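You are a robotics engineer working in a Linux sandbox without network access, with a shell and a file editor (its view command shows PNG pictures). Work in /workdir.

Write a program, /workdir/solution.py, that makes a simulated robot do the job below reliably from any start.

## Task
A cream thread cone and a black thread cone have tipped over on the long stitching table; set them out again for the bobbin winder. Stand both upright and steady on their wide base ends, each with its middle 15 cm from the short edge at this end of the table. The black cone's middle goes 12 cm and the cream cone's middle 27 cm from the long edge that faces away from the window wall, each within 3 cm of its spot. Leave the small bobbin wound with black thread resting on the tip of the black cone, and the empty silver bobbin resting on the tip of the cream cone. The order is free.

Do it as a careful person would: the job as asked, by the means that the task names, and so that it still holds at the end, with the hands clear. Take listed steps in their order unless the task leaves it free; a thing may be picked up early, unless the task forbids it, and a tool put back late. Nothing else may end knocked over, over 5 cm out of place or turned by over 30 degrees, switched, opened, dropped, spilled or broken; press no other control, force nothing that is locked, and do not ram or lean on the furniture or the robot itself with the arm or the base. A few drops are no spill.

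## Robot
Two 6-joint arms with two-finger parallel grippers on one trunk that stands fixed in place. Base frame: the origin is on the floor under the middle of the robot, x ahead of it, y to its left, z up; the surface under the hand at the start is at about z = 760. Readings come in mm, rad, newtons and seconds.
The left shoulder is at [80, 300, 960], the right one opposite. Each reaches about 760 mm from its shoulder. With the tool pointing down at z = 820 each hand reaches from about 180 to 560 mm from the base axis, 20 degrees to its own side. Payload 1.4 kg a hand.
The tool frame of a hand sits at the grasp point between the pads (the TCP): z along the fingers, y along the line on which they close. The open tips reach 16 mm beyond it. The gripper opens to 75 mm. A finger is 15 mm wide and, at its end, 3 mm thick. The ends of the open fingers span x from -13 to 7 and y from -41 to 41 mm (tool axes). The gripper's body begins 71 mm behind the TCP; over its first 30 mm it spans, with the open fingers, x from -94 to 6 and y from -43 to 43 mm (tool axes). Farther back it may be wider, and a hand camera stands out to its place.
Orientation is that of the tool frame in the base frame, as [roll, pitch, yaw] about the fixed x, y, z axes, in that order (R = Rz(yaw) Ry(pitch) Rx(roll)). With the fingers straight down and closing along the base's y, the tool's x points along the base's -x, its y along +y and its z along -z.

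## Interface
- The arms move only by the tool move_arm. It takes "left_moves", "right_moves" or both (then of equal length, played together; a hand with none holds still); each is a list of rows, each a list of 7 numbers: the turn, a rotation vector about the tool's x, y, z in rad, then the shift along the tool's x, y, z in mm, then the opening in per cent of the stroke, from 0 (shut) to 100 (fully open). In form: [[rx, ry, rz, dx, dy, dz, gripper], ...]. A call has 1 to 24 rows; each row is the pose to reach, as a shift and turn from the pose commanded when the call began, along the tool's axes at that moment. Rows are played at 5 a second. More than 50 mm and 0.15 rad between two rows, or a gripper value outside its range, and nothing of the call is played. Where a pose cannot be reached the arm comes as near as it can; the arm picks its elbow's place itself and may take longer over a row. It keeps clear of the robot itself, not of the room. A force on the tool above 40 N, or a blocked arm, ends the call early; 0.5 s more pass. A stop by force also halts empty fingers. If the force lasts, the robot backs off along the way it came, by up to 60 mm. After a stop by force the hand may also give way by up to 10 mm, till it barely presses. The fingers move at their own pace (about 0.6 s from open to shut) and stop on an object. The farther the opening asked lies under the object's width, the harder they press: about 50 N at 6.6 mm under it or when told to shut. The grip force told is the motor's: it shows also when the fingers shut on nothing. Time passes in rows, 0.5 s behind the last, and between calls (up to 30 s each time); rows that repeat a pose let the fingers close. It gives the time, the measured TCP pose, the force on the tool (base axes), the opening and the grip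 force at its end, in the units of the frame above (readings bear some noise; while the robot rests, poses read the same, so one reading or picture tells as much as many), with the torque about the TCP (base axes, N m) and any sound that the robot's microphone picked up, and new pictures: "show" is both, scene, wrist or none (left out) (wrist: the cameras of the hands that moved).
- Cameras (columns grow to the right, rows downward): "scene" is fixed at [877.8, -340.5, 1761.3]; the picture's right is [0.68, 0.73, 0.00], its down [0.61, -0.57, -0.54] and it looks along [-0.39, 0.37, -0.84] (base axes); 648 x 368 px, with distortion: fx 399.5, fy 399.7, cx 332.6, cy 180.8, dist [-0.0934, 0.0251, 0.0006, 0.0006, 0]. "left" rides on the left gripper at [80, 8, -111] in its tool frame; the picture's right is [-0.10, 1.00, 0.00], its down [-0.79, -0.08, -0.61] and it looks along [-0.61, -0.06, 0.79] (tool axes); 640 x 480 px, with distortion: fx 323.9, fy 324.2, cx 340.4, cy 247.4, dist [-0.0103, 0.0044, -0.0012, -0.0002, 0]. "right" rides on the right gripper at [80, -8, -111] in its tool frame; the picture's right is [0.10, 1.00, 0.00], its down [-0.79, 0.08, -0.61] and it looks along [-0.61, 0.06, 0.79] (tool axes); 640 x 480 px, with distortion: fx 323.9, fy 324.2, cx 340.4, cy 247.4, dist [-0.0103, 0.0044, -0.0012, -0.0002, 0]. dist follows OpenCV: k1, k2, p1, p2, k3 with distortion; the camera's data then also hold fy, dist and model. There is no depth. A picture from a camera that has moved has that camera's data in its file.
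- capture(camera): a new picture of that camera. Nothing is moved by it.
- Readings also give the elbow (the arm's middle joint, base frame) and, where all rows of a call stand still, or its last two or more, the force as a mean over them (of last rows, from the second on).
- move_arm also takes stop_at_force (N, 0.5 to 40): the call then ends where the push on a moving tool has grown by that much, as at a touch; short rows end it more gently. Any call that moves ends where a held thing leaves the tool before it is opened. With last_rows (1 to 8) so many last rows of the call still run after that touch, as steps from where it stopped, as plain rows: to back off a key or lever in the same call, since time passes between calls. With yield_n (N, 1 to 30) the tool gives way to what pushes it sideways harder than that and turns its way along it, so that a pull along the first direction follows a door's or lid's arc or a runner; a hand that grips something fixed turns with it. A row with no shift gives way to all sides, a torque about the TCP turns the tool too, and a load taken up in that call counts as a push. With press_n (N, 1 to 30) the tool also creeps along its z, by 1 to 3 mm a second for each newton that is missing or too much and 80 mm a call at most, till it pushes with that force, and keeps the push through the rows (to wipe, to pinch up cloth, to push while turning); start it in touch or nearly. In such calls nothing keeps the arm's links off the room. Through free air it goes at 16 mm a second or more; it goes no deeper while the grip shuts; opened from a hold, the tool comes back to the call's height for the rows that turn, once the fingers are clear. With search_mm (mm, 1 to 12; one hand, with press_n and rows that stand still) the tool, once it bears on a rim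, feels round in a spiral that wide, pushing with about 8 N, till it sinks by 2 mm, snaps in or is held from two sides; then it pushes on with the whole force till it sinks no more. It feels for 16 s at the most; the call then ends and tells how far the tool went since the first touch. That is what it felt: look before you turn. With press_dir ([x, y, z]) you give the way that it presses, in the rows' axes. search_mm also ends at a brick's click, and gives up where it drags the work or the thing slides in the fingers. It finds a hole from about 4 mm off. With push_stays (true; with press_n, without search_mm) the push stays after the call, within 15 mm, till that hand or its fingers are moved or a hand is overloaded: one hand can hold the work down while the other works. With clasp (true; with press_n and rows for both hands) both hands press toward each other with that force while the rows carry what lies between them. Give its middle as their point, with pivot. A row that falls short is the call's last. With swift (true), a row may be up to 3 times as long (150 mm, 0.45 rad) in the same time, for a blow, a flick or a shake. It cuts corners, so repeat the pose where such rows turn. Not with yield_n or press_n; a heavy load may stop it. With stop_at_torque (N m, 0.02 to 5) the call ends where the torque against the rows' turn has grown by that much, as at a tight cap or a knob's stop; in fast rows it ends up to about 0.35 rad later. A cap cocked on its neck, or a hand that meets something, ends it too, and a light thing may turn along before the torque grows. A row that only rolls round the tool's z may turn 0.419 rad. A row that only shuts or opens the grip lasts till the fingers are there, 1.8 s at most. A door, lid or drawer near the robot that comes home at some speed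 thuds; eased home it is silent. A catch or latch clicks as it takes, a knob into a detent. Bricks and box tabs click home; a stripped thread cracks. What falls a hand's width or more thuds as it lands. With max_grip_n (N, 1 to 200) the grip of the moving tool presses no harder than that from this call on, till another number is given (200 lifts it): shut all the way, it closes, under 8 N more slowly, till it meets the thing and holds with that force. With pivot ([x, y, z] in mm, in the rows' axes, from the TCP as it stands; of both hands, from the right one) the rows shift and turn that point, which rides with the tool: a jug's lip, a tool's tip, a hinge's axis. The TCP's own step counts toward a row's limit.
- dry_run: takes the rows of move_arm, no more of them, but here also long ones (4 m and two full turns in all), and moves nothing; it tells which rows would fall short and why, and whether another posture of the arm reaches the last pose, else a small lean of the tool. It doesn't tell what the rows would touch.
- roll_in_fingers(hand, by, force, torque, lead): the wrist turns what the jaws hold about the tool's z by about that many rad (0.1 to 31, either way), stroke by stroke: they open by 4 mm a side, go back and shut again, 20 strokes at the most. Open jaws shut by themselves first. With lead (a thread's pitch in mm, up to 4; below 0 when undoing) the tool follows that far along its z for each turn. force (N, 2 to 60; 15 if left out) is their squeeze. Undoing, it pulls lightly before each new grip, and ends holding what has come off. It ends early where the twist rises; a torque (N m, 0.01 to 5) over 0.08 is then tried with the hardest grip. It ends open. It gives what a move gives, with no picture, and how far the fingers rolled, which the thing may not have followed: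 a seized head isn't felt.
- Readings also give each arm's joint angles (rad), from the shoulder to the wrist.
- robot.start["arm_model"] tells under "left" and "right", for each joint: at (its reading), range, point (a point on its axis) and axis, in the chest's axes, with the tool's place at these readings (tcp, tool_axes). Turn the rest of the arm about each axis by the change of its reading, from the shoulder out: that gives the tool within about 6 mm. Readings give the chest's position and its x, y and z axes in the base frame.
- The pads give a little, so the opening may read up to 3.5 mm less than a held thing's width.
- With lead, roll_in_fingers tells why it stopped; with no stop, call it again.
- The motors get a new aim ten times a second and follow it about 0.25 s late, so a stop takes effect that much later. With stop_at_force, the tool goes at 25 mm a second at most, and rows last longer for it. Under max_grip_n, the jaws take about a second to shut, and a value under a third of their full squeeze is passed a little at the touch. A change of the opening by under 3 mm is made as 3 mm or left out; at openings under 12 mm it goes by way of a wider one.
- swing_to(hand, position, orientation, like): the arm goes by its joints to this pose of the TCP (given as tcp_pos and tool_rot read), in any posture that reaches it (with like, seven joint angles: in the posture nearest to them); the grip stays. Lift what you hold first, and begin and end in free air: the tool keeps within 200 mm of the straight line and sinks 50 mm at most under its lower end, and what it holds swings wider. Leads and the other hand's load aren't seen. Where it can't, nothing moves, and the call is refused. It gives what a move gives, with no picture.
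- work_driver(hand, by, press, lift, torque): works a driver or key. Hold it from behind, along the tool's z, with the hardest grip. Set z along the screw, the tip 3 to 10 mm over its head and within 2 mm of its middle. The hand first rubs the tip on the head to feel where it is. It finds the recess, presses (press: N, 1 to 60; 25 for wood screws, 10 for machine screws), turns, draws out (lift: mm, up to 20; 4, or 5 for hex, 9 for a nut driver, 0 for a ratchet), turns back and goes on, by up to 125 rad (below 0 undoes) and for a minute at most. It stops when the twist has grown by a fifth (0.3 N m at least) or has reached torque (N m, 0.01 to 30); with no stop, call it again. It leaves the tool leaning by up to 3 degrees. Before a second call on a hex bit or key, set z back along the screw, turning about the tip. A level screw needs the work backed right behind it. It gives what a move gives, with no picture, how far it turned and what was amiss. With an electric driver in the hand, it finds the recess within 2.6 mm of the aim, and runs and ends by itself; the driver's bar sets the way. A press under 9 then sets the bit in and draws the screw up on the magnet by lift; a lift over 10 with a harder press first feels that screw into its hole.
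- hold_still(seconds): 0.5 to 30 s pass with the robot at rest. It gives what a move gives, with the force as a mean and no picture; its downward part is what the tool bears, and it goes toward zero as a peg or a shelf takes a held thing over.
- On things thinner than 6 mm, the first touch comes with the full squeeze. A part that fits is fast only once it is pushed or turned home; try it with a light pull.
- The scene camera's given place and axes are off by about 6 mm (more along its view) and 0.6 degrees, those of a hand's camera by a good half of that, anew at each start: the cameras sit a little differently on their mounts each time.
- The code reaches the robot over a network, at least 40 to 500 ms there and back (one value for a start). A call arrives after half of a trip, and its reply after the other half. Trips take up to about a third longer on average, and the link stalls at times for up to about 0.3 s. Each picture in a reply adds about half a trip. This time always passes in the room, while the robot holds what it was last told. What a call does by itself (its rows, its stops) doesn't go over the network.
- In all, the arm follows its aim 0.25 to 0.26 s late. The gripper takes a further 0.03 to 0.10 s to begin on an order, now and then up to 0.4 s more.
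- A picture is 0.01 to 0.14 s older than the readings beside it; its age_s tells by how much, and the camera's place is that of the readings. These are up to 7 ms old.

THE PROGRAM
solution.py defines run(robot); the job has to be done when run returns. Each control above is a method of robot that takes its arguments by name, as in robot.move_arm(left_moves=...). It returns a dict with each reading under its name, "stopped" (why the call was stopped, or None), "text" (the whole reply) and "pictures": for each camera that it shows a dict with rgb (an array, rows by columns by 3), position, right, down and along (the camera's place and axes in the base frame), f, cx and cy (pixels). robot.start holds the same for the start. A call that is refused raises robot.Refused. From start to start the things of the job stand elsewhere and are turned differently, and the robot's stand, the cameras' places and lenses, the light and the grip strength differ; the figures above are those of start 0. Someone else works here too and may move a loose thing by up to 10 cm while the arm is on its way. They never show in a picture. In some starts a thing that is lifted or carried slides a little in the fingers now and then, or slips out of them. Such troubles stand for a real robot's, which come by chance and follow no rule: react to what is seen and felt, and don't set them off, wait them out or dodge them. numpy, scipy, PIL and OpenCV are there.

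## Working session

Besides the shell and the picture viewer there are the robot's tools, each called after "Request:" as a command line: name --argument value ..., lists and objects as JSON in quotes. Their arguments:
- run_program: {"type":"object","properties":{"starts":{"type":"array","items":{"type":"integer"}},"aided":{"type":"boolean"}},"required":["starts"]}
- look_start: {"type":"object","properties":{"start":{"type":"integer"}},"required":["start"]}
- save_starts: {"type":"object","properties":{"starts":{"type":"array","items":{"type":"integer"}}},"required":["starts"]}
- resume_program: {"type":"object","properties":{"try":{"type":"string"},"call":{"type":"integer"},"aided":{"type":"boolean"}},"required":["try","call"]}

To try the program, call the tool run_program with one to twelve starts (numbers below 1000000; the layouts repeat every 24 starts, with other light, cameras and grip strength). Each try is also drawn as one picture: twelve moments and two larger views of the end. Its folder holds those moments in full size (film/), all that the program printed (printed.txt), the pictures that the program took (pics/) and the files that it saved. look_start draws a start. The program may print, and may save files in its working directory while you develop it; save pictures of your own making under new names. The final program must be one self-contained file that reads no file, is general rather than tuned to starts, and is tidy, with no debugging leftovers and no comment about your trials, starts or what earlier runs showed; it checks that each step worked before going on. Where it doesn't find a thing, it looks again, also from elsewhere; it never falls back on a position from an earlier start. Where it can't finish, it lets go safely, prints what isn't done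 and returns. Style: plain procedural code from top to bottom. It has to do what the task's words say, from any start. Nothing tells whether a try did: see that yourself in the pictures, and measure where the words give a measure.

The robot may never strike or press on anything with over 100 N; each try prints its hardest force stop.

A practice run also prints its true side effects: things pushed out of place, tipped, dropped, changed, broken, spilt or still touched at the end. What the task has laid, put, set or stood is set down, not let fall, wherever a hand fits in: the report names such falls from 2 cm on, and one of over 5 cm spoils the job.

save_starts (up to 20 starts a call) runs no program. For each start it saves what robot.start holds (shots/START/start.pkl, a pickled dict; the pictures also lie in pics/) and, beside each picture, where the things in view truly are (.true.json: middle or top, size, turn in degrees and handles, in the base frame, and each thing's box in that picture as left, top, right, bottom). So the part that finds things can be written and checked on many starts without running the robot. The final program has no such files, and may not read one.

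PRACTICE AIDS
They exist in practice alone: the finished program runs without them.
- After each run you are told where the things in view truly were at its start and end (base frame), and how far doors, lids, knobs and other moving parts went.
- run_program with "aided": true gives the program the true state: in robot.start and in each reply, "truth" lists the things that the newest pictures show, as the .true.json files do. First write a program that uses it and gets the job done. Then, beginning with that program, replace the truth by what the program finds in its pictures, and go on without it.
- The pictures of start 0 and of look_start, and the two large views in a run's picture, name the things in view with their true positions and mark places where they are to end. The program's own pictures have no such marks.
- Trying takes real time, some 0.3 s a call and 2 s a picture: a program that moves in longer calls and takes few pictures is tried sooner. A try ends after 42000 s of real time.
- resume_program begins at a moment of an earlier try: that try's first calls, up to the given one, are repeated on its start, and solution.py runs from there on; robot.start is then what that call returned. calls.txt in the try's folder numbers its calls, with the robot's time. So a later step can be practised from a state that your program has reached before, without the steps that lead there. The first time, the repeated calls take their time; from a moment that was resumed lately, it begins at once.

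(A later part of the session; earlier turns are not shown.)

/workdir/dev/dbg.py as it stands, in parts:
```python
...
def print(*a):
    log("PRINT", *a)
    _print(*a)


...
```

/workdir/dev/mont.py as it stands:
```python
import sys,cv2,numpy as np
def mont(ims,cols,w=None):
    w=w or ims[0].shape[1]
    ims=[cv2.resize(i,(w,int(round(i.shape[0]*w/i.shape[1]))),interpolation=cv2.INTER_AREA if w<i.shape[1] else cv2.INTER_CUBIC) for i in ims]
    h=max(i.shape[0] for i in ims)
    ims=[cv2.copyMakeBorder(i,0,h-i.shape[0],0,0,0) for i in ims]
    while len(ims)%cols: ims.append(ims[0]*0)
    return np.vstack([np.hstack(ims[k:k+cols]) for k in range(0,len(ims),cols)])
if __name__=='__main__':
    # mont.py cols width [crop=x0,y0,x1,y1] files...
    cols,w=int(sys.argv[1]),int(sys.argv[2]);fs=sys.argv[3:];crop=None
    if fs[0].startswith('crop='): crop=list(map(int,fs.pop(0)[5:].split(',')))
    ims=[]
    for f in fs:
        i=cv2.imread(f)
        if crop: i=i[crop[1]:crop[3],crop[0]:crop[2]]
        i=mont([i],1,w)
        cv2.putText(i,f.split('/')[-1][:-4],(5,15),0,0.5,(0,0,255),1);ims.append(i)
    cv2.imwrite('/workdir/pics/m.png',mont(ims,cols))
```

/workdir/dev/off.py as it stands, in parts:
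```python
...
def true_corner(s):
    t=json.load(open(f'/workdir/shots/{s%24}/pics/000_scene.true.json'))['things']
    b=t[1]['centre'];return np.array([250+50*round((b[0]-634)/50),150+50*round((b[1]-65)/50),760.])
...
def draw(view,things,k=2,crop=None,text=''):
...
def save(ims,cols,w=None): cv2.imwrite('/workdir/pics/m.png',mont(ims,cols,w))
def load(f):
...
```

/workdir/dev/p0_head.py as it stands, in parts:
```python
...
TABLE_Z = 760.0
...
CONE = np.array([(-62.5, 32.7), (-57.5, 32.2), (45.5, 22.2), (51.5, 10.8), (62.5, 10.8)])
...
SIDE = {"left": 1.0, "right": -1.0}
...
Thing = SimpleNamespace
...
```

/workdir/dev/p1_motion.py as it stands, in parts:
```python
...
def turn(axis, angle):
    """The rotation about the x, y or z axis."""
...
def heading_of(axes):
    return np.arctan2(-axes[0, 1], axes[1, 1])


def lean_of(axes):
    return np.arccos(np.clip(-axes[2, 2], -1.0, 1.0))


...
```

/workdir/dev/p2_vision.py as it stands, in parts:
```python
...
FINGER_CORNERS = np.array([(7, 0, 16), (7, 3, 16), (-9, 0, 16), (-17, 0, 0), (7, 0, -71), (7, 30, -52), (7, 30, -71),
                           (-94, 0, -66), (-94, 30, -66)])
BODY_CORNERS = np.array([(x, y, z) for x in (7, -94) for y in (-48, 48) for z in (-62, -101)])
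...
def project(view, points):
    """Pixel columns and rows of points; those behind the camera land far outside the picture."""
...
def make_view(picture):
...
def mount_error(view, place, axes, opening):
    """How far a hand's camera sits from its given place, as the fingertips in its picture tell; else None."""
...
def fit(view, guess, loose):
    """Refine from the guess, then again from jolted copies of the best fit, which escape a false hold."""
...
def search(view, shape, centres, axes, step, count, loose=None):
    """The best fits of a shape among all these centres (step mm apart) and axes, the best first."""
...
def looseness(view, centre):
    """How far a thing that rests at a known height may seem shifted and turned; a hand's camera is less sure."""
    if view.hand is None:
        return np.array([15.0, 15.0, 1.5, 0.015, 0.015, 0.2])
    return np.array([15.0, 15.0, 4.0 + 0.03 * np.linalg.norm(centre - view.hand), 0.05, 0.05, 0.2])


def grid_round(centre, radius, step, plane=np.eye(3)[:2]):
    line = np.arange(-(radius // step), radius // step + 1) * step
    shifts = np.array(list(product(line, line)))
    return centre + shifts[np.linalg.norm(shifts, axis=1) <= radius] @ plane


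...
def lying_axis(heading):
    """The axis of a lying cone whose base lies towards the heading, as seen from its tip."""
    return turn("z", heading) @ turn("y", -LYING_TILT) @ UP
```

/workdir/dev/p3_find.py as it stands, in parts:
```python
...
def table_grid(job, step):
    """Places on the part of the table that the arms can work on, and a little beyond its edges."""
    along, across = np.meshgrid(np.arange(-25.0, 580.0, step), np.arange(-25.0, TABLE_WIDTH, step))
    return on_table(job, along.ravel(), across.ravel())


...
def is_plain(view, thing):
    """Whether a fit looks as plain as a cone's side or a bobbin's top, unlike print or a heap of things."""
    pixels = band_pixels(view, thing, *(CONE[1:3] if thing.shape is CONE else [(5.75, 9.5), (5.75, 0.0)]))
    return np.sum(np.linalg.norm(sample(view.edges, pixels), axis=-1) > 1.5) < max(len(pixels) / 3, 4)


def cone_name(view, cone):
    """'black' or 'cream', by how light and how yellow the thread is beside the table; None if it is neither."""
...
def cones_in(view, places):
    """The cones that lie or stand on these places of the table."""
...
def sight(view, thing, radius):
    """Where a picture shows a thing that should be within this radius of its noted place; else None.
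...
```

View /workdir/pics/m510.png

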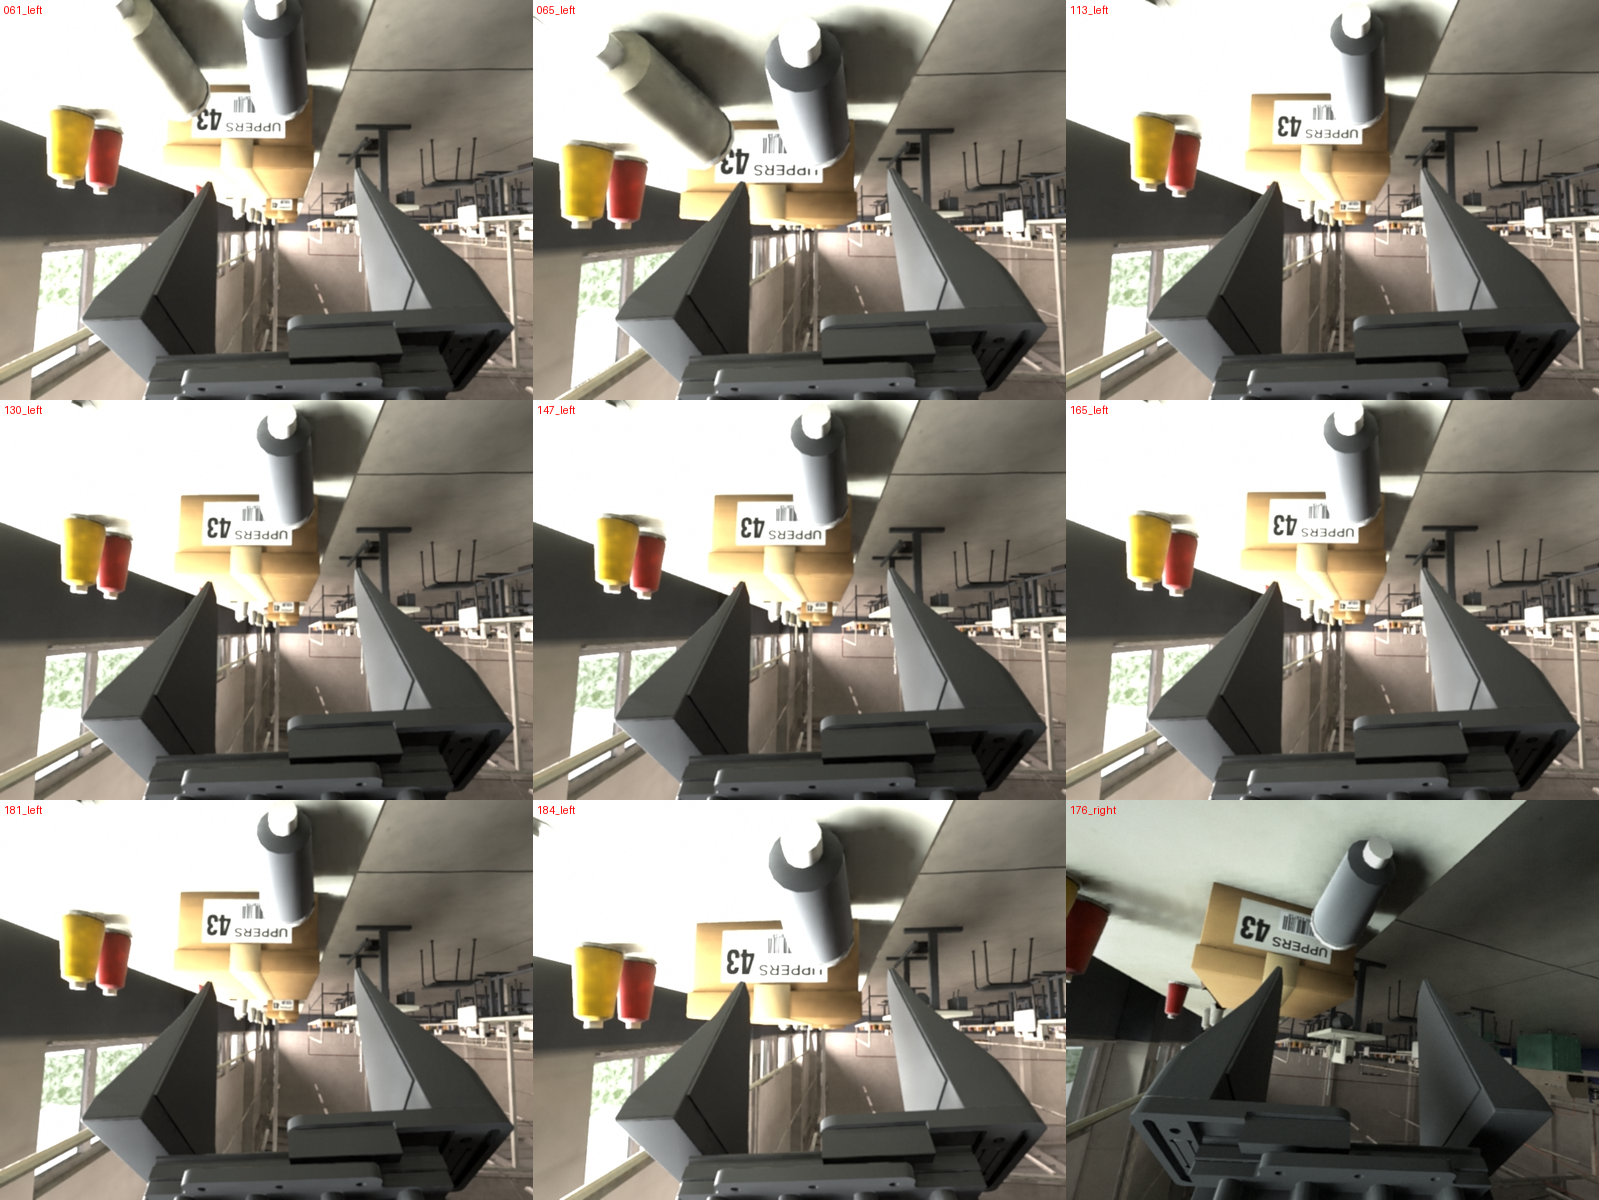

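```bash
cd /workdir/dev && cat p2_vision.py; sed -n '/^def go_along/,$p' p1_motion.py; cat dbg.py | head -80; cat ../runs/044_start510/pics/000_left.json
```

```text
# ---------------------------------------------------------------- pictures

FINGER_CORNERS = np.array([(7, 0, 16), (7, 3, 16), (-9, 0, 16), (-17, 0, 0), (7, 0, -71), (7, 30, -52), (7, 30, -71),
                           (-94, 0, -66), (-94, 30, -66)])
BODY_CORNERS = np.array([(x, y, z) for x in (7, -94) for y in (-48, 48) for z in (-62, -101)])
FINGER_END = np.array([(6, 0.5, 16), (6, 3.2, 16), (6, 7.6, -10), (-4.2, 0.5, 16), (-20.3, 0, 0)])
EDGE_NORMALS = np.float32([(np.cos(angle), np.sin(angle)) for angle in np.arange(12) * np.pi / 12])


def project(view, points):
    """Pixel columns and rows of points; those behind the camera land far outside the picture."""
    seen = (points - view.position) @ view.axes.T
    depth = np.maximum(seen[..., 2], 1e-3)
    x, y = np.clip(seen[..., 0] / depth, -3, 3), np.clip(seen[..., 1] / depth, -3, 3)
    k1, k2, p1, p2, k3 = view.dist
    r2 = np.minimum(x * x + y * y, 2.0)
    radial = 1 + r2 * (k1 + r2 * (k2 + r2 * k3))
    bent = np.stack([x * radial + 2 * p1 * x * y + p2 * (r2 + 2 * x * x),
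                     y * radial + 2 * p2 * x * y + p1 * (r2 + 2 * y * y)], -1)
    return view.middle + view.focal * bent


def pixels_per_mm(view, points):
    return view.focal[0] / np.maximum((points - view.position) @ view.axes[2], 1.0)


def in_picture(view, pixels, border=2):
    return np.all((pixels >= border) & (pixels < np.array(view.rgb.shape[1::-1]) - 1 - border), axis=-1)


def sample(image, pixels):
    """Values of an image between its pixels."""
    if image.ndim == 3:
        return np.stack([sample(image[..., k], pixels) for k in range(image.shape[2])], -1)
    return ndimage.map_coordinates(image, [pixels[..., 1], pixels[..., 0]], output=float, order=1, mode="nearest")


def cover(view, bodies):
    """Mark the parts of a picture that these balls hide."""
    for ball in bodies:
        sight = ball[:3] - view.position
        if sight @ view.axes[2] > ball[3]:
            across = unit(np.cross(sight, view.axes[1]))
            angles = np.linspace(0, 2 * np.pi, 16, endpoint=False)[:, None]
            rim = ball[:3] + ball[3] * (np.cos(angles) * across + np.sin(angles) * np.cross(unit(sight), across))
            cv2.fillConvexPoly(view.hidden, np.round(project(view, rim)).astype(np.int32), 1)


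def sharp_edges(rgb):
    """The gradient at sharp edges, in units of the picture's grain; soft shadows are left out."""
    def gradient(sigma):
        smooth = cv2.GaussianBlur(rgb.astype(np.float32), (0, 0), sigma)
        return np.stack([cv2.Scharr(smooth, -1, 1, 0), cv2.Scharr(smooth, -1, 0, 1)], -1) / 32.0

    def brightness_and_tint(g):
        return np.stack([g.mean(2), (g[:, :, 1] - g[:, :, 2]) / 2, (g[:, :, 1] - g[:, :, 0]) / 2], 2)

    fine, coarse = brightness_and_tint(gradient(0.8)), brightness_and_tint(gradient(2.6))
    size = np.linalg.norm(fine, axis=-1) + 1e-6
    sharp = np.clip(size - np.sum(fine * coarse, -1) / size, 0, size)
    bright = rgb.mean(2) > 0.6 * np.percentile(rgb, 90)
    grain = 0.6 + 1.5 * np.median(size[bright], axis=0)
    edges = fine * (sharp / size / grain)[..., None]
    best = np.argmax(sharp / grain, axis=2)[..., None, None]
    return np.take_along_axis(edges, best, 2)[:, :, 0]


def glare_in(rgb):
    """Where a picture is burnt out, so that it shows no edges."""
    grey = cv2.GaussianBlur(rgb.mean(2), (0, 0), 1.0)
    return cv2.erode((grey > 0.975 * np.percentile(grey, 99.5)).astype(np.uint8), np.ones((3, 3), np.uint8))


def make_view(picture):
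    rgb = np.asarray(picture["rgb"])
    return SimpleNamespace(
        rgb=rgb, edges=sharp_edges(rgb), glare=glare_in(rgb), hidden=np.zeros(rgb.shape[:2], np.uint8), hand=None,
        position=np.array(picture["position"], float), dist=picture.get("dist", np.zeros(5)),
        axes=np.array([picture["right"], picture["down"], picture["along"]], float),
        focal=np.array([picture["f"], picture.get("fy", picture["f"])]),
        middle=np.array([picture["cx"], picture["cy"]]))


def mount_error(view, place, axes, opening):
    """How far a hand's camera sits from its given place, as the fingertips in its picture tell; else None."""
    grey = view.rgb.mean(2).astype(np.float32)
    slopes, misses = [], []
    for side in (1, -1):
        corners = place + ((FINGER_END + [0, opening / 2, 0]) * [1, side, 1]) @ axes.T
        pixels = project(view, corners)
        left, top = np.round(pixels[0]).astype(int) - [16, 8]
        wedge = np.full((256, 256), 255, np.uint8)
        cv2.fillConvexPoly(wedge, cv2.convexHull(((pixels - [left, top] + 0.5) * 8).astype(np.int32)), 0)
        wedge = cv2.resize(wedge.astype(np.float32), (32, 32), interpolation=cv2.INTER_AREA)
        likeness = cv2.matchTemplate(grey[top - 30:top + 62, left - 30:left + 62],
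                                     cv2.GaussianBlur(wedge, (0, 0), 0.7), cv2.TM_CCOEFF_NORMED)
        _, best, _, where = cv2.minMaxLoc(cv2.resize(likeness, None, fx=5, fy=5, interpolation=cv2.INTER_CUBIC))
        if best < 0.9:
            return None
        slopes.append((project(view, corners[0] - axes.T) - pixels[0]).T)
        misses.append((np.array(where) - 2) / 5 - 30)
    error, residue = np.linalg.lstsq(np.vstack(slopes), np.hstack(misses), rcond=None)[:2]
    return error if residue[0] < 5.0 else None


def steady_picture(job, camera):
    """A picture that is like the one before it; a hand may sway for a while without its readings showing it."""
    before = None
    for count in range(8):
        picture = job.robot.capture(camera=camera)["pictures"][camera]
        small = cv2.resize(np.asarray(picture["rgb"], np.float32).mean(2), (160, 120), interpolation=cv2.INTER_AREA)
        if camera == "scene" or count and np.percentile(np.abs(small / small.mean() - before), 99) < 0.25:
            break
        if count:
            job.reply = job.robot.hold_still(seconds=0.5)
        before = small / small.mean()
    return picture


def look(job, camera):
    """A new picture, in which what the robot and the rail hide is marked."""
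    view = make_view(steady_picture(job, camera))
    if camera == "scene":
        cover(view, job.rail - [0, 0, 0, 8])
    for hand in SIDE:
        place, axes = read_pose(job, hand)
        opening = job.reply[hand + "_opening"]
        if hand == camera:
            error = mount_error(view, place, axes, opening) if job.load[hand] is None else None
            job.mount_errors[hand] += [] if error is None else [error]
            view.position = view.position + axes @ np.median(job.mount_errors[hand] or [np.zeros(3)], axis=0)
            view.hand = place
            finger = FINGER_CORNERS + [0, opening / 2, 0]
            for corners in (finger, finger * [1, -1, 1], BODY_CORNERS):
                pixels = np.round(project(view, place + corners @ axes.T)).astype(np.int32)
                cv2.fillConvexPoly(view.hidden, cv2.convexHull(pixels), 1)
        else:
            cover(view, arm_balls(hand, joints_for(hand, place, axes), opening))
    view.hidden = cv2.dilate(view.hidden, np.ones((5, 5), np.uint8))
    return view


# ---------------------------------------------------------------- fitting round things to the edges in a picture

def outline(view, thing):
    """Points on the visible rims and sides of a round thing, and the direction of the edge at each."""
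    heights, radii = thing.shape.T
    spacing = radii.max() / 6.5
    sight = view.position - thing.centre
    towards = unit(sight - (sight @ thing.axis) * thing.axis)
    frame = np.array([towards, np.cross(thing.axis, towards), thing.axis])
    eye = frame @ sight
    face_out, face_up = np.r_[0, np.diff(heights), 0], np.r_[-1, -np.diff(radii), 1]
    points, tangents = [], []
    for k, (height, radius) in enumerate(thing.shape):
        angles = np.linspace(0, 2 * np.pi, int(2 * np.pi * np.sqrt(radius * radii.max()) / spacing), endpoint=False)
        facing = [face_out[j] * (eye[0] * np.cos(angles) - radius) + face_up[j] * (eye[2] - height) > 0
                  for j in (k, k + 1)]
        convex = face_out[k] * face_up[k + 1] > face_up[k] * face_out[k + 1]
        angles = angles[facing[0] | facing[1] if convex else facing[0] & facing[1]]
        points.append(np.column_stack([radius * np.cos(angles), radius * np.sin(angles), 0 * angles + height]))
        tangents.append(np.column_stack([-np.sin(angles), np.cos(angles), 0 * angles]))
        if face_out[k + 1] > 2 * spacing:
            graze = (radius - face_up[k + 1] * (eye[2] - height) / face_out[k + 1]) / max(eye[0], 1e-6)
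            for side in (-1, 1) if abs(graze) < 1 else ():
                ends = np.column_stack([np.outer(radii[k:k + 2], [graze, side * np.sqrt(1 - graze ** 2)]),
                                        heights[k:k + 2]])
                line = np.linspace(*ends, int(1.5 * face_out[k + 1] / spacing) + 2)[1:-1]
                points.append(line)
                tangents.append(np.tile(unit(ends[1] - ends[0]), (len(line), 1)))
    points, tangents = np.vstack(points), np.vstack(tangents)
    cuts = np.linspace(heights[0], heights[-1], 20)[1:-1]
    cut_heights, cut_radii = np.r_[heights, cuts], np.r_[radii, np.interp(cuts, heights, radii)]
    rays = eye - points
    share = (cut_heights - points[:, 2:]) / (rays[:, 2:] + 1e-9)
    off_axis = np.hypot(points[:, :1] + share * rays[:, :1], points[:, 1:2] + share * rays[:, 1:2])
    free = ~np.any((share > 1e-6) & (share < 1) & (off_axis < cut_radii - 0.15), axis=1)
    return thing.centre + points[free] @ frame, tangents[free] @ frame


def outline_in_picture(view, thing):
    """The points of an outline, their pixels, the normals there and the share of the outline's length at each."""
    points, tangents = outline(view, thing)
    pixels = project(view, points)
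    along = project(view, points + 0.2 * tangents) - pixels
    lengths = np.linalg.norm(along, axis=1) / pixels_per_mm(view, points)
    return points, pixels, unit(along)[:, ::-1] * [1, -1], lengths / (lengths.sum() + 1e-9)


def edge_match(edges, normals):
    """From 0 to 1: how clearly there is an edge across these normals."""
    power = edges[..., 0] ** 2 + edges[..., 1] ** 2 + 1e-6
    aligned = (edges[..., 0] * normals[..., 0] + edges[..., 1] * normals[..., 1]) ** 2 / power
    return power / (1 + power) * (aligned ** 2) ** 2


def refine(view, start, guess, loose):
    """Shift and tilt a thing till its outline lies on the picture's edges, and score the match.

    loose tells how far it may be from the guess: shifts along and turns about x, y and z.
    """
    change = np.r_[start.centre - guess.centre, np.cross(guess.axis, start.axis)]
    thing = start
    first_reach = np.clip(0.13 * guess.shape[:, 1].max() * pixels_per_mm(view, guess.centre), 2.0, 8.0)
    for reach in np.geomspace(first_reach, 1.3, 7):
        points, pixels, normals, shares = outline_in_picture(view, thing)
        shown = in_picture(view, pixels) & (sample(view.hidden, pixels) == 0)
        if shown.sum() < 12:
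            return Thing(shape=guess.shape, centre=guess.centre, axis=guess.axis, score=0.0, merit=-1.0)
        points, pixels, normals, shares = points[shown], pixels[shown], normals[shown], shares[shown]
        offsets = np.arange(-np.ceil(2 * reach), np.ceil(2 * reach) + 1)
        edges = sample(view.edges, pixels[:, None] + offsets[:, None] * normals[:, None])
        across = np.abs(np.sum(edges * normals[:, None], -1))
        before, peak, after = across[:, :-2], across[:, 1:-1], across[:, 2:]
        places = offsets[1:-1] + 0.5 * (after - before) / np.maximum(2 * peak - before - after, 1e-6)
        match = edge_match(edges, normals[:, None])[:, 1:-1] * (peak >= before) * (peak > after)
        match *= np.exp(-0.5 * (places / reach) ** 2)
        best = np.arange(len(points)), match.argmax(1)
        miss, weight = np.where(match[best] > 0, places[best], 0.0), match[best]
        moves = np.array([np.broadcast_to(e, points.shape) for e in np.eye(3)]
                         + [np.cross(e, points - thing.centre) for e in np.eye(3)])
        slopes = 1e3 * np.sum((project(view, points + 1e-3 * moves) - pixels) * normals, -1).T
        stiffness = 3.0 / np.square(loose)
        change = change + np.linalg.solve(slopes.T @ (weight[:, None] * slopes) + np.diag(stiffness),
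                                          slopes.T @ (weight * miss) - stiffness * change)
        thing = Thing(shape=guess.shape, centre=guess.centre + change[:3],
                      axis=Rotation.from_rotvec(change[3:]).apply(guess.axis))
    telling = shares * (1.0 - 0.7 * sample(view.glare, pixels) * (1.0 - weight))
    facing = np.square(normals @ EDGE_NORMALS.T) * telling[:, None]
    on_average, at_worst = weight @ telling / telling.sum(), np.min(weight @ facing / (facing.sum(0) + 1e-6))
    thing.score = (on_average + at_worst) / 2 * min(shares.sum() / 0.75, 1.0)
    thing.merit = thing.score - 0.01 * np.sum(np.square(change / loose))
    return thing


def fit(view, guess, loose):
    """Refine from the guess, then again from jolted copies of the best fit, which escape a false hold."""
    best = refine(view, guess, guess, loose)
    size = guess.shape[:, 1].max()
    for count, jolt in enumerate(np.random.default_rng(0).normal(size=(12, 7))):
        if count >= 2 and best.score < 0.18:
            break
        sight = unit(best.centre - view.position)
        centre = best.centre + 0.07 * size * jolt[:3] + sight * jolt[3] * min(loose[2], 12.0)
        axis = Rotation.from_rotvec(jolt[4:] * np.minimum(loose[3:], 0.05)).apply(unit(best.axis + 0.3 * guess.axis))
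        again = refine(view, Thing(shape=guess.shape, centre=centre, axis=axis), guess, loose)
        best = max(best, again, key=lambda thing: thing.merit)
    return best


def edge_maps(view, reach):
    """For each direction, how near each pixel is to such an edge; the picture gets a blank frame."""
    disc = cv2.getStructuringElement(cv2.MORPH_ELLIPSE, (2 * reach + 1, 2 * reach + 1))
    maps = [edge_match(view.edges, normal) * (view.hidden == 0) for normal in EDGE_NORMALS]
    maps = np.array([cv2.GaussianBlur(cv2.dilate(m, disc), (0, 0), 0.6 * reach) for m in maps])
    return np.pad(maps - 0.8 * maps.mean(0), ((0, 0), (1, 1), (1, 1)))


def search(view, shape, centres, axes, step, count, loose=None):
    """The best fits of a shape among all these centres (step mm apart) and axes, the best first."""
    plain = (np.linalg.norm(view.edges, axis=-1) < 1.5) | (view.hidden > 0)
    to_edge = sample(cv2.distanceTransform(plain.astype(np.uint8), cv2.DIST_L2, 3), project(view, centres))
    centres = centres[in_picture(view, project(view, centres), -30)
                      & ((centres - view.position) @ view.axes[2] > 70.0)
                      & (to_edge < 1.2 * shape[:, 1].max() * pixels_per_mm(view, centres))]
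    if len(centres) == 0:
        return []
    cell = max(40.0, 0.17 * np.linalg.norm(centres - view.position, axis=1).min())
    _, cell_of = np.unique(np.floor(centres / cell), axis=0, return_inverse=True)
    maps, scores, best_axes = {}, np.full(len(centres), -1.0), np.zeros((len(centres), 3))
    for index in range(cell_of.max() + 1):
        members = np.flatnonzero(cell_of.ravel() == index)
        middle = centres[members].mean(0)
        reach = int(np.clip(round(0.55 * step * pixels_per_mm(view, middle)), 1, 5))
        if reach not in maps:
            maps[reach] = edge_maps(view, reach)
        shifts = project(view, centres[members]) - project(view, middle)
        for axis in axes:
            _, pixels, normals, shares = outline_in_picture(view, Thing(shape=shape, centre=middle, axis=axis))
            bins = np.abs(normals @ EDGE_NORMALS.T).argmax(1)
            columns = np.clip(pixels[:, 0] + shifts[:, :1] + 1.5, 0, view.rgb.shape[1] + 1).astype(int)
            rows = np.clip(pixels[:, 1] + shifts[:, 1:] + 1.5, 0, view.rgb.shape[0] + 1).astype(int)
            score = maps[reach][bins, rows, columns] @ shares
            better = score > scores[members]
            scores[members[better]], best_axes[members[better]] = score[better], axis
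    found = []
    while len(found) < count and scores.max() > 0.05:
        best = scores.argmax()
        guess = Thing(shape=shape, centre=centres[best], axis=best_axes[best])
        found.append(fit(view, guess, looseness(view, guess.centre) if loose is None else loose))
        scores[np.linalg.norm(centres - centres[best], axis=1) < 0.6 * shape[:, 1].max()] = -1.0
    return sorted(found, key=lambda thing: -thing.merit)


def looseness(view, centre):
    """How far a thing that rests at a known height may seem shifted and turned; a hand's camera is less sure."""
    if view.hand is None:
        return np.array([15.0, 15.0, 1.5, 0.015, 0.015, 0.2])
    return np.array([15.0, 15.0, 4.0 + 0.03 * np.linalg.norm(centre - view.hand), 0.05, 0.05, 0.2])


def grid_round(centre, radius, step, plane=np.eye(3)[:2]):
    line = np.arange(-(radius // step), radius // step + 1) * step
    shifts = np.array(list(product(line, line)))
    return centre + shifts[np.linalg.norm(shifts, axis=1) <= radius] @ plane


def onto_plane(view, point, origin, normal):
    """The place on this plane that a picture shows at the same pixel as this point."""
    ray = point - view.position
    return view.position + ray * ((origin - view.position) @ normal) / (ray @ normal)


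def lying_axis(heading):
    """The axis of a lying cone whose base lies towards the heading, as seen from its tip."""
    return turn("z", heading) @ turn("y", -LYING_TILT) @ UP

def go_along(job, hand, path):
    last = against_friction(hand, path[max(len(path) - 4, 0)], path[-1])
    follow(job, hand, [pose_at(hand, q) for q in path[:-1]] + [last], pace=40.0)
    check_lag(job, hand)


def set_fingers(job, hand, opening, **options):
    job.opening[hand] = opening
    follow(job, hand, [job.aim[hand]] * 2, **options)


def relax(job, hand):
    """Command the pose that the tool has, so that it neither presses nor springs when it lets go."""
    follow(job, hand, [read_pose(job, hand)])


def touch_down(job, hand, place, axes):
    """Lower the tool to a pose and on in small steps, till the soft arm stays behind because it touches."""
    height = np.inf
    for depth in (3.0, 9.0, 15.0, 21.0, 27.0):
        glide(job, hand, place - depth * UP, axes, pace=7.0)
        before, height = height, read_pose(job, hand)[0][2]
        if height > max(before - 2.0, place[2] - depth + 5.0):
            return
    raise Setback("nothing was there to bear on")


def rise(job, hand, height):
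    """Go up, as far towards this height as the arm reaches without touching the rail."""
    place, axes = read_pose(job, hand)
    start = joints_for(hand, place, axes)
    least = min(clearance(job, hand, start, STROKE, []), 0.0) - 15.0
    for step in np.arange(height, 0.0, -5.0):
        above = drawn_in(hand, place + step * UP, axes, min(start[2], LOOSE_ELBOW))
        q = joints_for(hand, above, axes)
        if in_range(q, -0.03) and clearance(job, hand, q, STROKE, []) > least:
            return glide(job, hand, above, axes)


def rise_over_cones(job, hand):
    q = joints_for(hand, *read_pose(job, hand))
    rise(job, hand, OVER_CONES - height_over_table(job, hand, q, job.opening[hand]))


def rest_pose(job, hand):
    """Drawn back out of the scene camera's view of the table."""
    return job.rest[hand], tool_axes(bearing(hand, job.rest[hand]), 0.0)


def park(job, hand, shift=np.zeros(3)):
    place, axes = rest_pose(job, hand)
    if np.linalg.norm(job.aim[hand][0] - place - shift) > 20.0:
        path = route(job, hand, place + shift, axes, job.opening[hand])
        if path is None:
            raise Setback(f"there is no clear way back for the {hand} arm")
        go_along(job, hand, path)


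def park_both(job):
    for hand in SIDE:
        park(job, hand)


def make_way(job, hand):
    """One arm works at a time."""
    park(job, OTHER_HAND[hand])


import pickle, time, copy
np.set_printoptions(precision=1, suppress=True, linewidth=220)
_D = SimpleNamespace(n=0, job=None, t0=time.time(), truth=None, fits=[])
_print = print


def log(*a):
    with open("log.txt", "a") as f:
        _print((f"[{_D.job.reply['time_s']:.0f}|{time.time() - _D.t0:.0f}] " if _D.job else "") + " ".join(map(str, a)).replace("np.float64", "").replace("array", ""), file=f)


def print(*a):
    log("PRINT", *a)
    _print(*a)


def _s(t):
    if t is None:
        return "None"
    return f"({getattr(t, 'score', 0):.2f} {t.centre} ax {(100 * t.axis).round().astype(int)})"


def _wrap(name, before=None, after=None):
    f = globals()[name]

    def g(*a, **k):
        if hasattr(a[0], "robot"):
            _D.job = a[0]
        if before:
            log(name, before(*a, **k))
        r = f(*a, **k)
        if after:
            log(name, "->", after(r, *a, **k))
        return r
    globals()[name] = g


_follow = follow


def follow(job, hand, poses, pace=30.0, **o):
    _D.job = job
    try:
        _follow(job, hand, poses, pace, **o)
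    finally:
        r = job.reply
        ex = {a: b for a, b in r.items() if not a.startswith(("left_", "right_", "chest", "left joints", "right joints")) and a not in ("pictures", "truth", "text", "taken", "time_s", "stopped")}
        if "leant on" in r["text"] or r["stopped"]:
            log("TEXT", r["stopped"], [l for l in r["text"].split("\n") if "leant" in l])
        p, R = read_pose(job, hand)
        log("      mv", hand, len(poses), "at", p, "defl", p - job.aim[hand][0], "F", r[hand + "_force"], "q2 %.2f" % joints_for(hand, p, R)[2], "op", r[hand + "_opening"], r[hand + "_grasp_force"], ("EXTRA", ex) if ex else "")


_look = look


def look(job, camera):
    _D.job = job
    robot, got = job.robot, {}
    smalls = []

    def capture(camera):
        got["r"] = robot.capture(camera=camera)
        smalls.append(cv2.resize(np.asarray(got["r"]["pictures"][camera]["rgb"], np.float32).mean(2), (160, 120), interpolation=cv2.INTER_AREA))
        return got["r"]
    job.robot = SimpleNamespace(capture=capture, hold_still=robot.hold_still)
    try:
        view = _look(job, camera)
    finally:
        job.robot = robot
    import inspect
    tag = [f.function for f in inspect.stack(0)[1:7] if f.function not in ("g", "look_at", "look_from", "views_of", "place_in_overview")][0]
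    state = {k: v for k, v in vars(job).items() if k != "robot"}
    state["reply"] = {k: v for k, v in job.reply.items() if k not in ("pictures", "arm_model", "truth")}
    v = {k: x for k, x in vars(view).items() if k not in ("edges", "rgb", "hidden", "glare")}
    pickle.dump(dict(job=state, view=v, rgb=cv2.imencode(".png", view.rgb)[1], hidden=cv2.imencode(".png", view.hidden)[1], truth=got["r"].get("truth")), open(f"v{_D.n:03d}_{camera}_{tag}.pkl", "wb"))
    log(f"  LOOK {_D.n} {camera} {tag}", [int(100 * np.percentile(np.abs(a / a.mean() - b / b.mean()), 99)) for a, b in zip(smalls, smalls[1:])], "TRUE " + "; ".join(f"{t['name'][:6]} {t['centre']} {t['tilt']}" for t in got["r"]["truth"] if "centre" in t and ('cone' in t['name'] or 'bobbin' in t['name'])) if got["r"].get("truth") else "")
    _D.n += 1
{"position": [315.3, 309.0, 1003.1], "right": [0.1005, 0.9949, -0.0043], "down": [0.7939, -0.0776, 0.603], "along": [0.5996, -0.064, -0.7977], "f": 323.9, "cx": 340.4, "cy": 247.4, "fy": 324.2, "dist": [-0.0103, 0.0044, -0.0012, -0.0002, 0], "model": "radial", "age_s": 0.024}
```

```bash
cd /workdir/dev && cat > t90.py <<'E'
from off import *
from PIL import Image
D='/workdir/runs/044_start510/pics/'
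def pic(n):
    p=json.load(open(D+n+'.json'));p['rgb']=np.array(Image.open(D+n+'.png').convert('RGB'));return p
def view_of(n,op=75.0):
    hand=n.split('_')[1]; sg=SIDE[hand]
    v=make_view(pic(n))
    C=np.array([[-0.10*sg,1,0],[-0.79,-0.08*sg,-0.61],[-0.61,-0.06*sg,0.79]]);u,_,w=np.linalg.svd(C);C=u@w
    axes=v.axes.T@C; place=v.position-axes@[80,8*sg,-111]
    e=mount_error(v,place,axes,op)
    if e is not None: v.position=v.position+axes@e
    v.hand=place
    finger=FINGER_CORNERS+[0,op/2,0]
    for c in (finger,finger*[1,-1,1],BODY_CORNERS): cv2.fillConvexPoly(v.hidden,cv2.convexHull(np.round(project(v,place+c@axes.T)).astype(np.int32)),1)
    v.hidden=cv2.dilate(v.hidden,np.ones((5,5),np.uint8))
    return v,e,place,axes
if __name__=='__main__':
    T=Thing(shape=CONE,centre=np.array([634,15,787.]),axis=lying_axis(0.0))
    ims=[]
    for n in ['061_left','065_left','113_left','130_left','147_left','165_left','181_left','184_left','176_right']:
        v,e,place,axes=view_of(n)
        f=fit(v,T,looseness(v,T.centre))
        S=search(v,CONE,grid_round(T.centre,60,4.0),[turn('z',a)@T.axis for a in (-.1,0,.1)],4.0,2)
        print(n,e,place,'lean %.0f head %.0f'%(np.degrees(lean_of(axes)),np.degrees(heading_of(axes))),[('%.2f'%t.score,t.centre,is_plain(v,t),cone_name(v,t)) for t in [f]+S])
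        b=max([f]+S,key=lambda t:t.score)
        ims.append(draw(v,[b,T],2,(*project(v,T.centre),240,200),n))
    save(ims,3)
E
python3 t90.py
```

```text
061_left None [530.2  32.  926.1] lean 45 head 0 [('0.14', array([634.5,  14.3, 792.3]), np.True_, 'cream'), ('0.47', array([619.6,  28.4, 781.6]), np.True_, 'black'), ('0.37', array([619. ,  28.7, 792.2]), np.True_, 'black')]
065_left None [575.5  29.7 861.3] lean 45 head -1 [('0.13', array([634.7,  15. , 787. ]), np.True_, None), ('0.47', array([626.3,  25.9, 781. ]), np.True_, 'black'), ('0.46', array([626.2,  25.9, 781.1]), np.True_, 'black')]
113_left None [513.6  18.2 925.4] lean 45 head 0 [('0.22', array([623.5,  15.1, 795.4]), np.True_, 'cream'), ('0.52', array([625.5,  28.2, 778.9]), np.True_, 'black'), ('0.20', array([622.2,  26.1, 798.4]), np.True_, 'black')]
130_left None [514.9  23.9 924.1] lean 45 head -0 [('0.23', array([618. ,  15.1, 798.2]), np.True_, None), ('0.48', array([624.5,  27.8, 779.5]), np.True_, 'black'), ('0.35', array([622.6,  27.4, 783.6]), np.True_, 'black')]
147_left None [515.3  23.3 924. ] lean 45 head -0 [('0.21', array([627.7,  14.8, 791.6]), np.True_, 'cream'), ('0.50', array([624.9,  28. , 778.6]), np.True_, 'black'), ('0.23', array([618. ,  15.2, 798.4]), np.False_, 'black')]
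165_left None [515.7  23.8 925.3] lean 45 head -0 [('0.20', array([629.2,  14.8, 790.6]), np.True_, 'cream'), ('0.49', array([624.7,  28.2, 779.4]), np.True_, 'black'), ('0.36', array([621.4,  27.6, 791.1]), np.True_, 'black')]
181_left None [515.4  24.4 924.7] lean 45 head 0 [('0.19', array([629.5,  14.8, 790.6]), np.True_, 'cream'), ('0.51', array([624.5,  28.2, 779.6]), np.True_, 'black'), ('0.50', array([624.7,  28.2, 779.6]), np.True_, 'black')]
184_left None [574.3  28.7 861.9] lean 45 head -3 [('0.19', array([626.1,  19.2, 793.4]), np.True_, 'cream'), ('0.50', array([628. ,  25.5, 779.9]), np.True_, 'black'), ('0.50', array([627.8,  25.6, 780. ]), np.True_, 'black')]
176_right None [515.6  -8.2 930.4] lean 45 head 15 [('0.61', array([632.2,  26.3, 805.1]), np.True_, 'black'), ('0.62', array([632.4,  26.4, 805. ]), np.True_, 'black'), ('0.40', array([652. ,  31. , 799.2]), np.True_, 'black')]
```

View /workdir/pics/m.png

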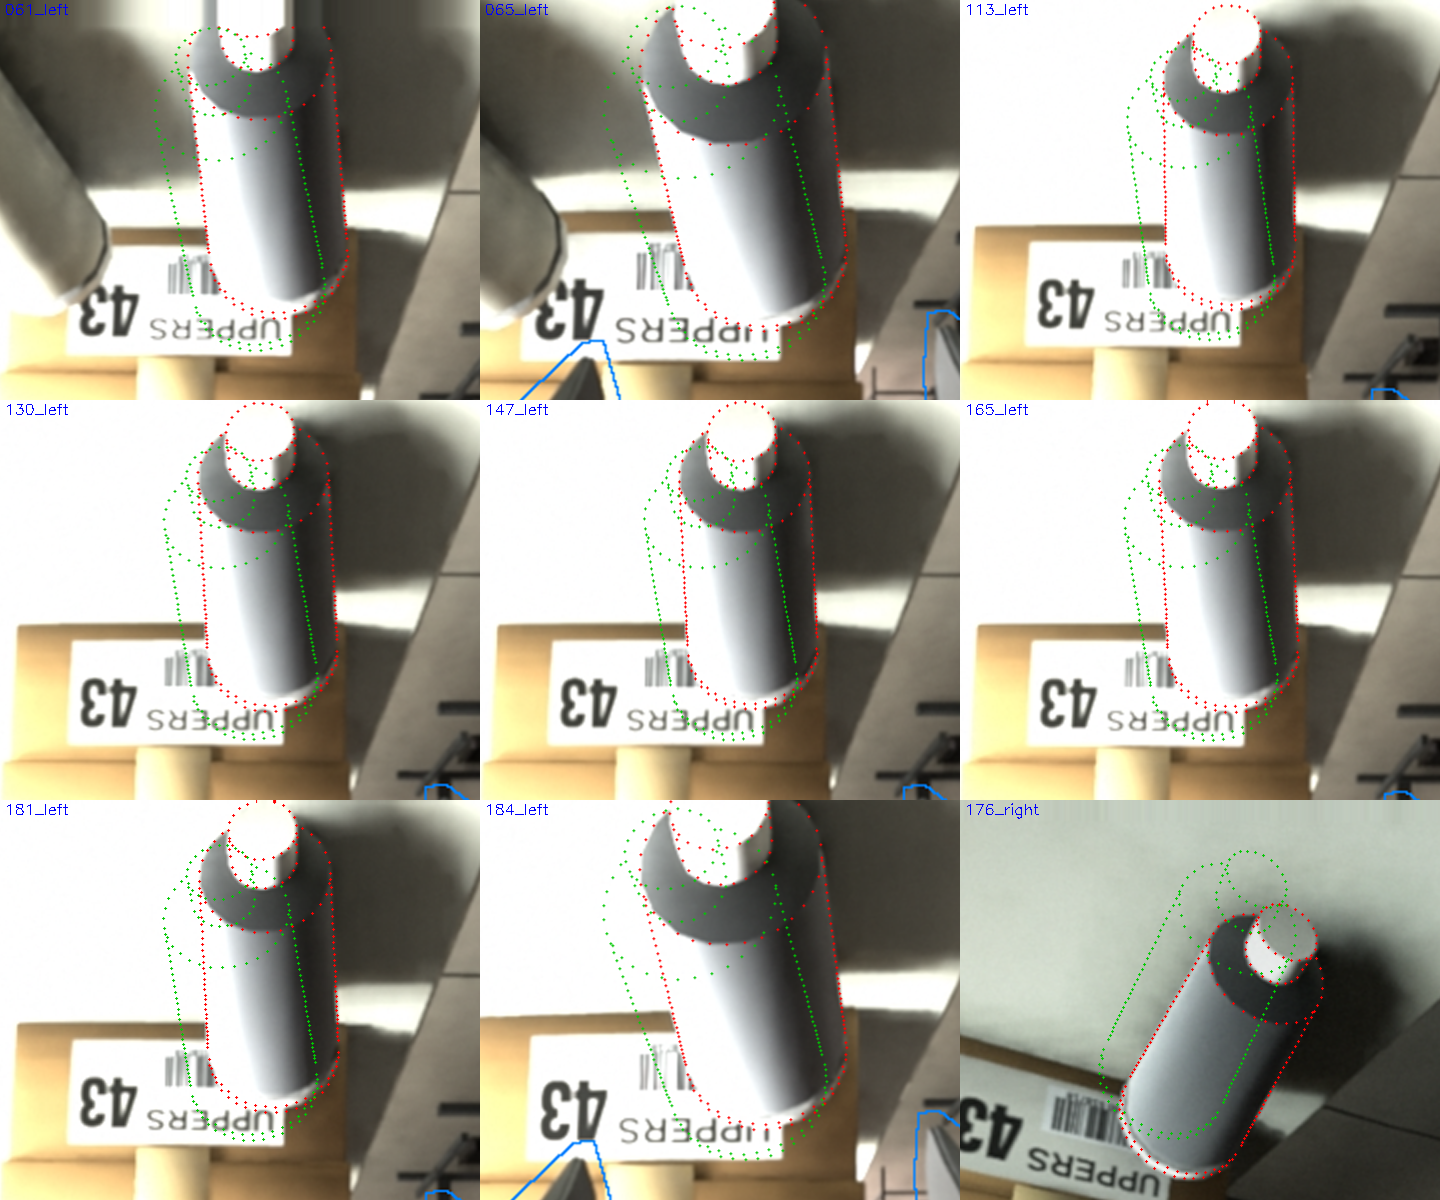

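```bash
cd /workdir/dev && cat > t91.py <<'E'
from t90 import *
job=NS(corner=true_corner(510),table_axes=np.diag([1.,-1,1]))
def insight(view,places): return places[np.linalg.norm(places - view.position, axis=1) < 2.0 * (view.position[2] - TABLE_Z) + 60.0]
def sh(t): return None if t is None else ('%.2f'%t.score,t.centre.round().tolist(),(t.axis*100).round().tolist())
for r,l in [('108_right','113_left'),('125_right','130_left'),('142_right','147_left'),('160_right','165_left'),('176_right','181_left')]:
    vr=view_of(r)[0];vl=view_of(l)[0]
    C=[c for c in cones_in(vr,insight(vr,table_grid(job,6.0))) if cone_name(vr,c)=='black']
    print(r,[sh(c) for c in C])
    print('   ',l,'cones_in',[sh(c) for c in cones_in(vl,insight(vl,table_grid(job,6.0)))])
    if C:
        n=C[0]
        print('    sight',sh(sight(vl,n,60.0)))
        m=Thing(shape=CONE,centre=np.r_[n.centre[:2],787.],axis=n.axis)
        print('    at table height',sh(sight(vl,m,60.0)))
        m.axis=lying_axis(np.arctan2(-n.axis[1],-n.axis[0]))
        print('    + level axis',sh(sight(vl,m,60.0)))
E
python3 t91.py
```

```text
108_right []
    113_left cones_in [('0.48', [756.0, -76.0, 778.0], [89.0, -43.0, -14.0])]
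125_right [('0.64', [633.0, 26.0, 805.0], [-99.0, -0.0, -13.0])]
    130_left cones_in [('0.46', [757.0, -78.0, 777.0], [89.0, -44.0, -14.0])]
    sight None
    at table height ('0.48', [625.0, 28.0, 779.0], [-100.0, 3.0, -6.0])
    + level axis ('0.48', [625.0, 28.0, 780.0], [-100.0, 3.0, -6.0])
142_right [('0.63', [633.0, 26.0, 805.0], [-99.0, 0.0, -13.0])]
    147_left cones_in [('0.46', [752.0, -75.0, 779.0], [89.0, -44.0, -14.0])]
    sight None
    at table height ('0.50', [625.0, 28.0, 779.0], [-100.0, 3.0, -5.0])
    + level axis ('0.52', [625.0, 28.0, 778.0], [-100.0, 3.0, -4.0])
160_right [('0.61', [633.0, 26.0, 805.0], [-99.0, 0.0, -13.0])]
    165_left cones_in [('0.47', [757.0, -78.0, 776.0], [89.0, -44.0, -15.0])]
    sight None
    at table height ('0.49', [625.0, 28.0, 779.0], [-100.0, 3.0, -6.0])
    + level axis ('0.49', [625.0, 28.0, 779.0], [-100.0, 3.0, -6.0])
176_right [('0.62', [632.0, 26.0, 805.0], [-99.0, 0.0, -13.0])]
    181_left cones_in [('0.48', [756.0, -77.0, 777.0], [89.0, -44.0, -14.0])]
    sight ('0.36', [617.0, 27.0, 793.0], [-98.0, 5.0, -19.0])
    at table height ('0.51', [625.0, 28.0, 779.0], [-100.0, 3.0, -5.0])
    + level axis ('0.51', [625.0, 28.0, 780.0], [-100.0, 3.0, -6.0])
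```

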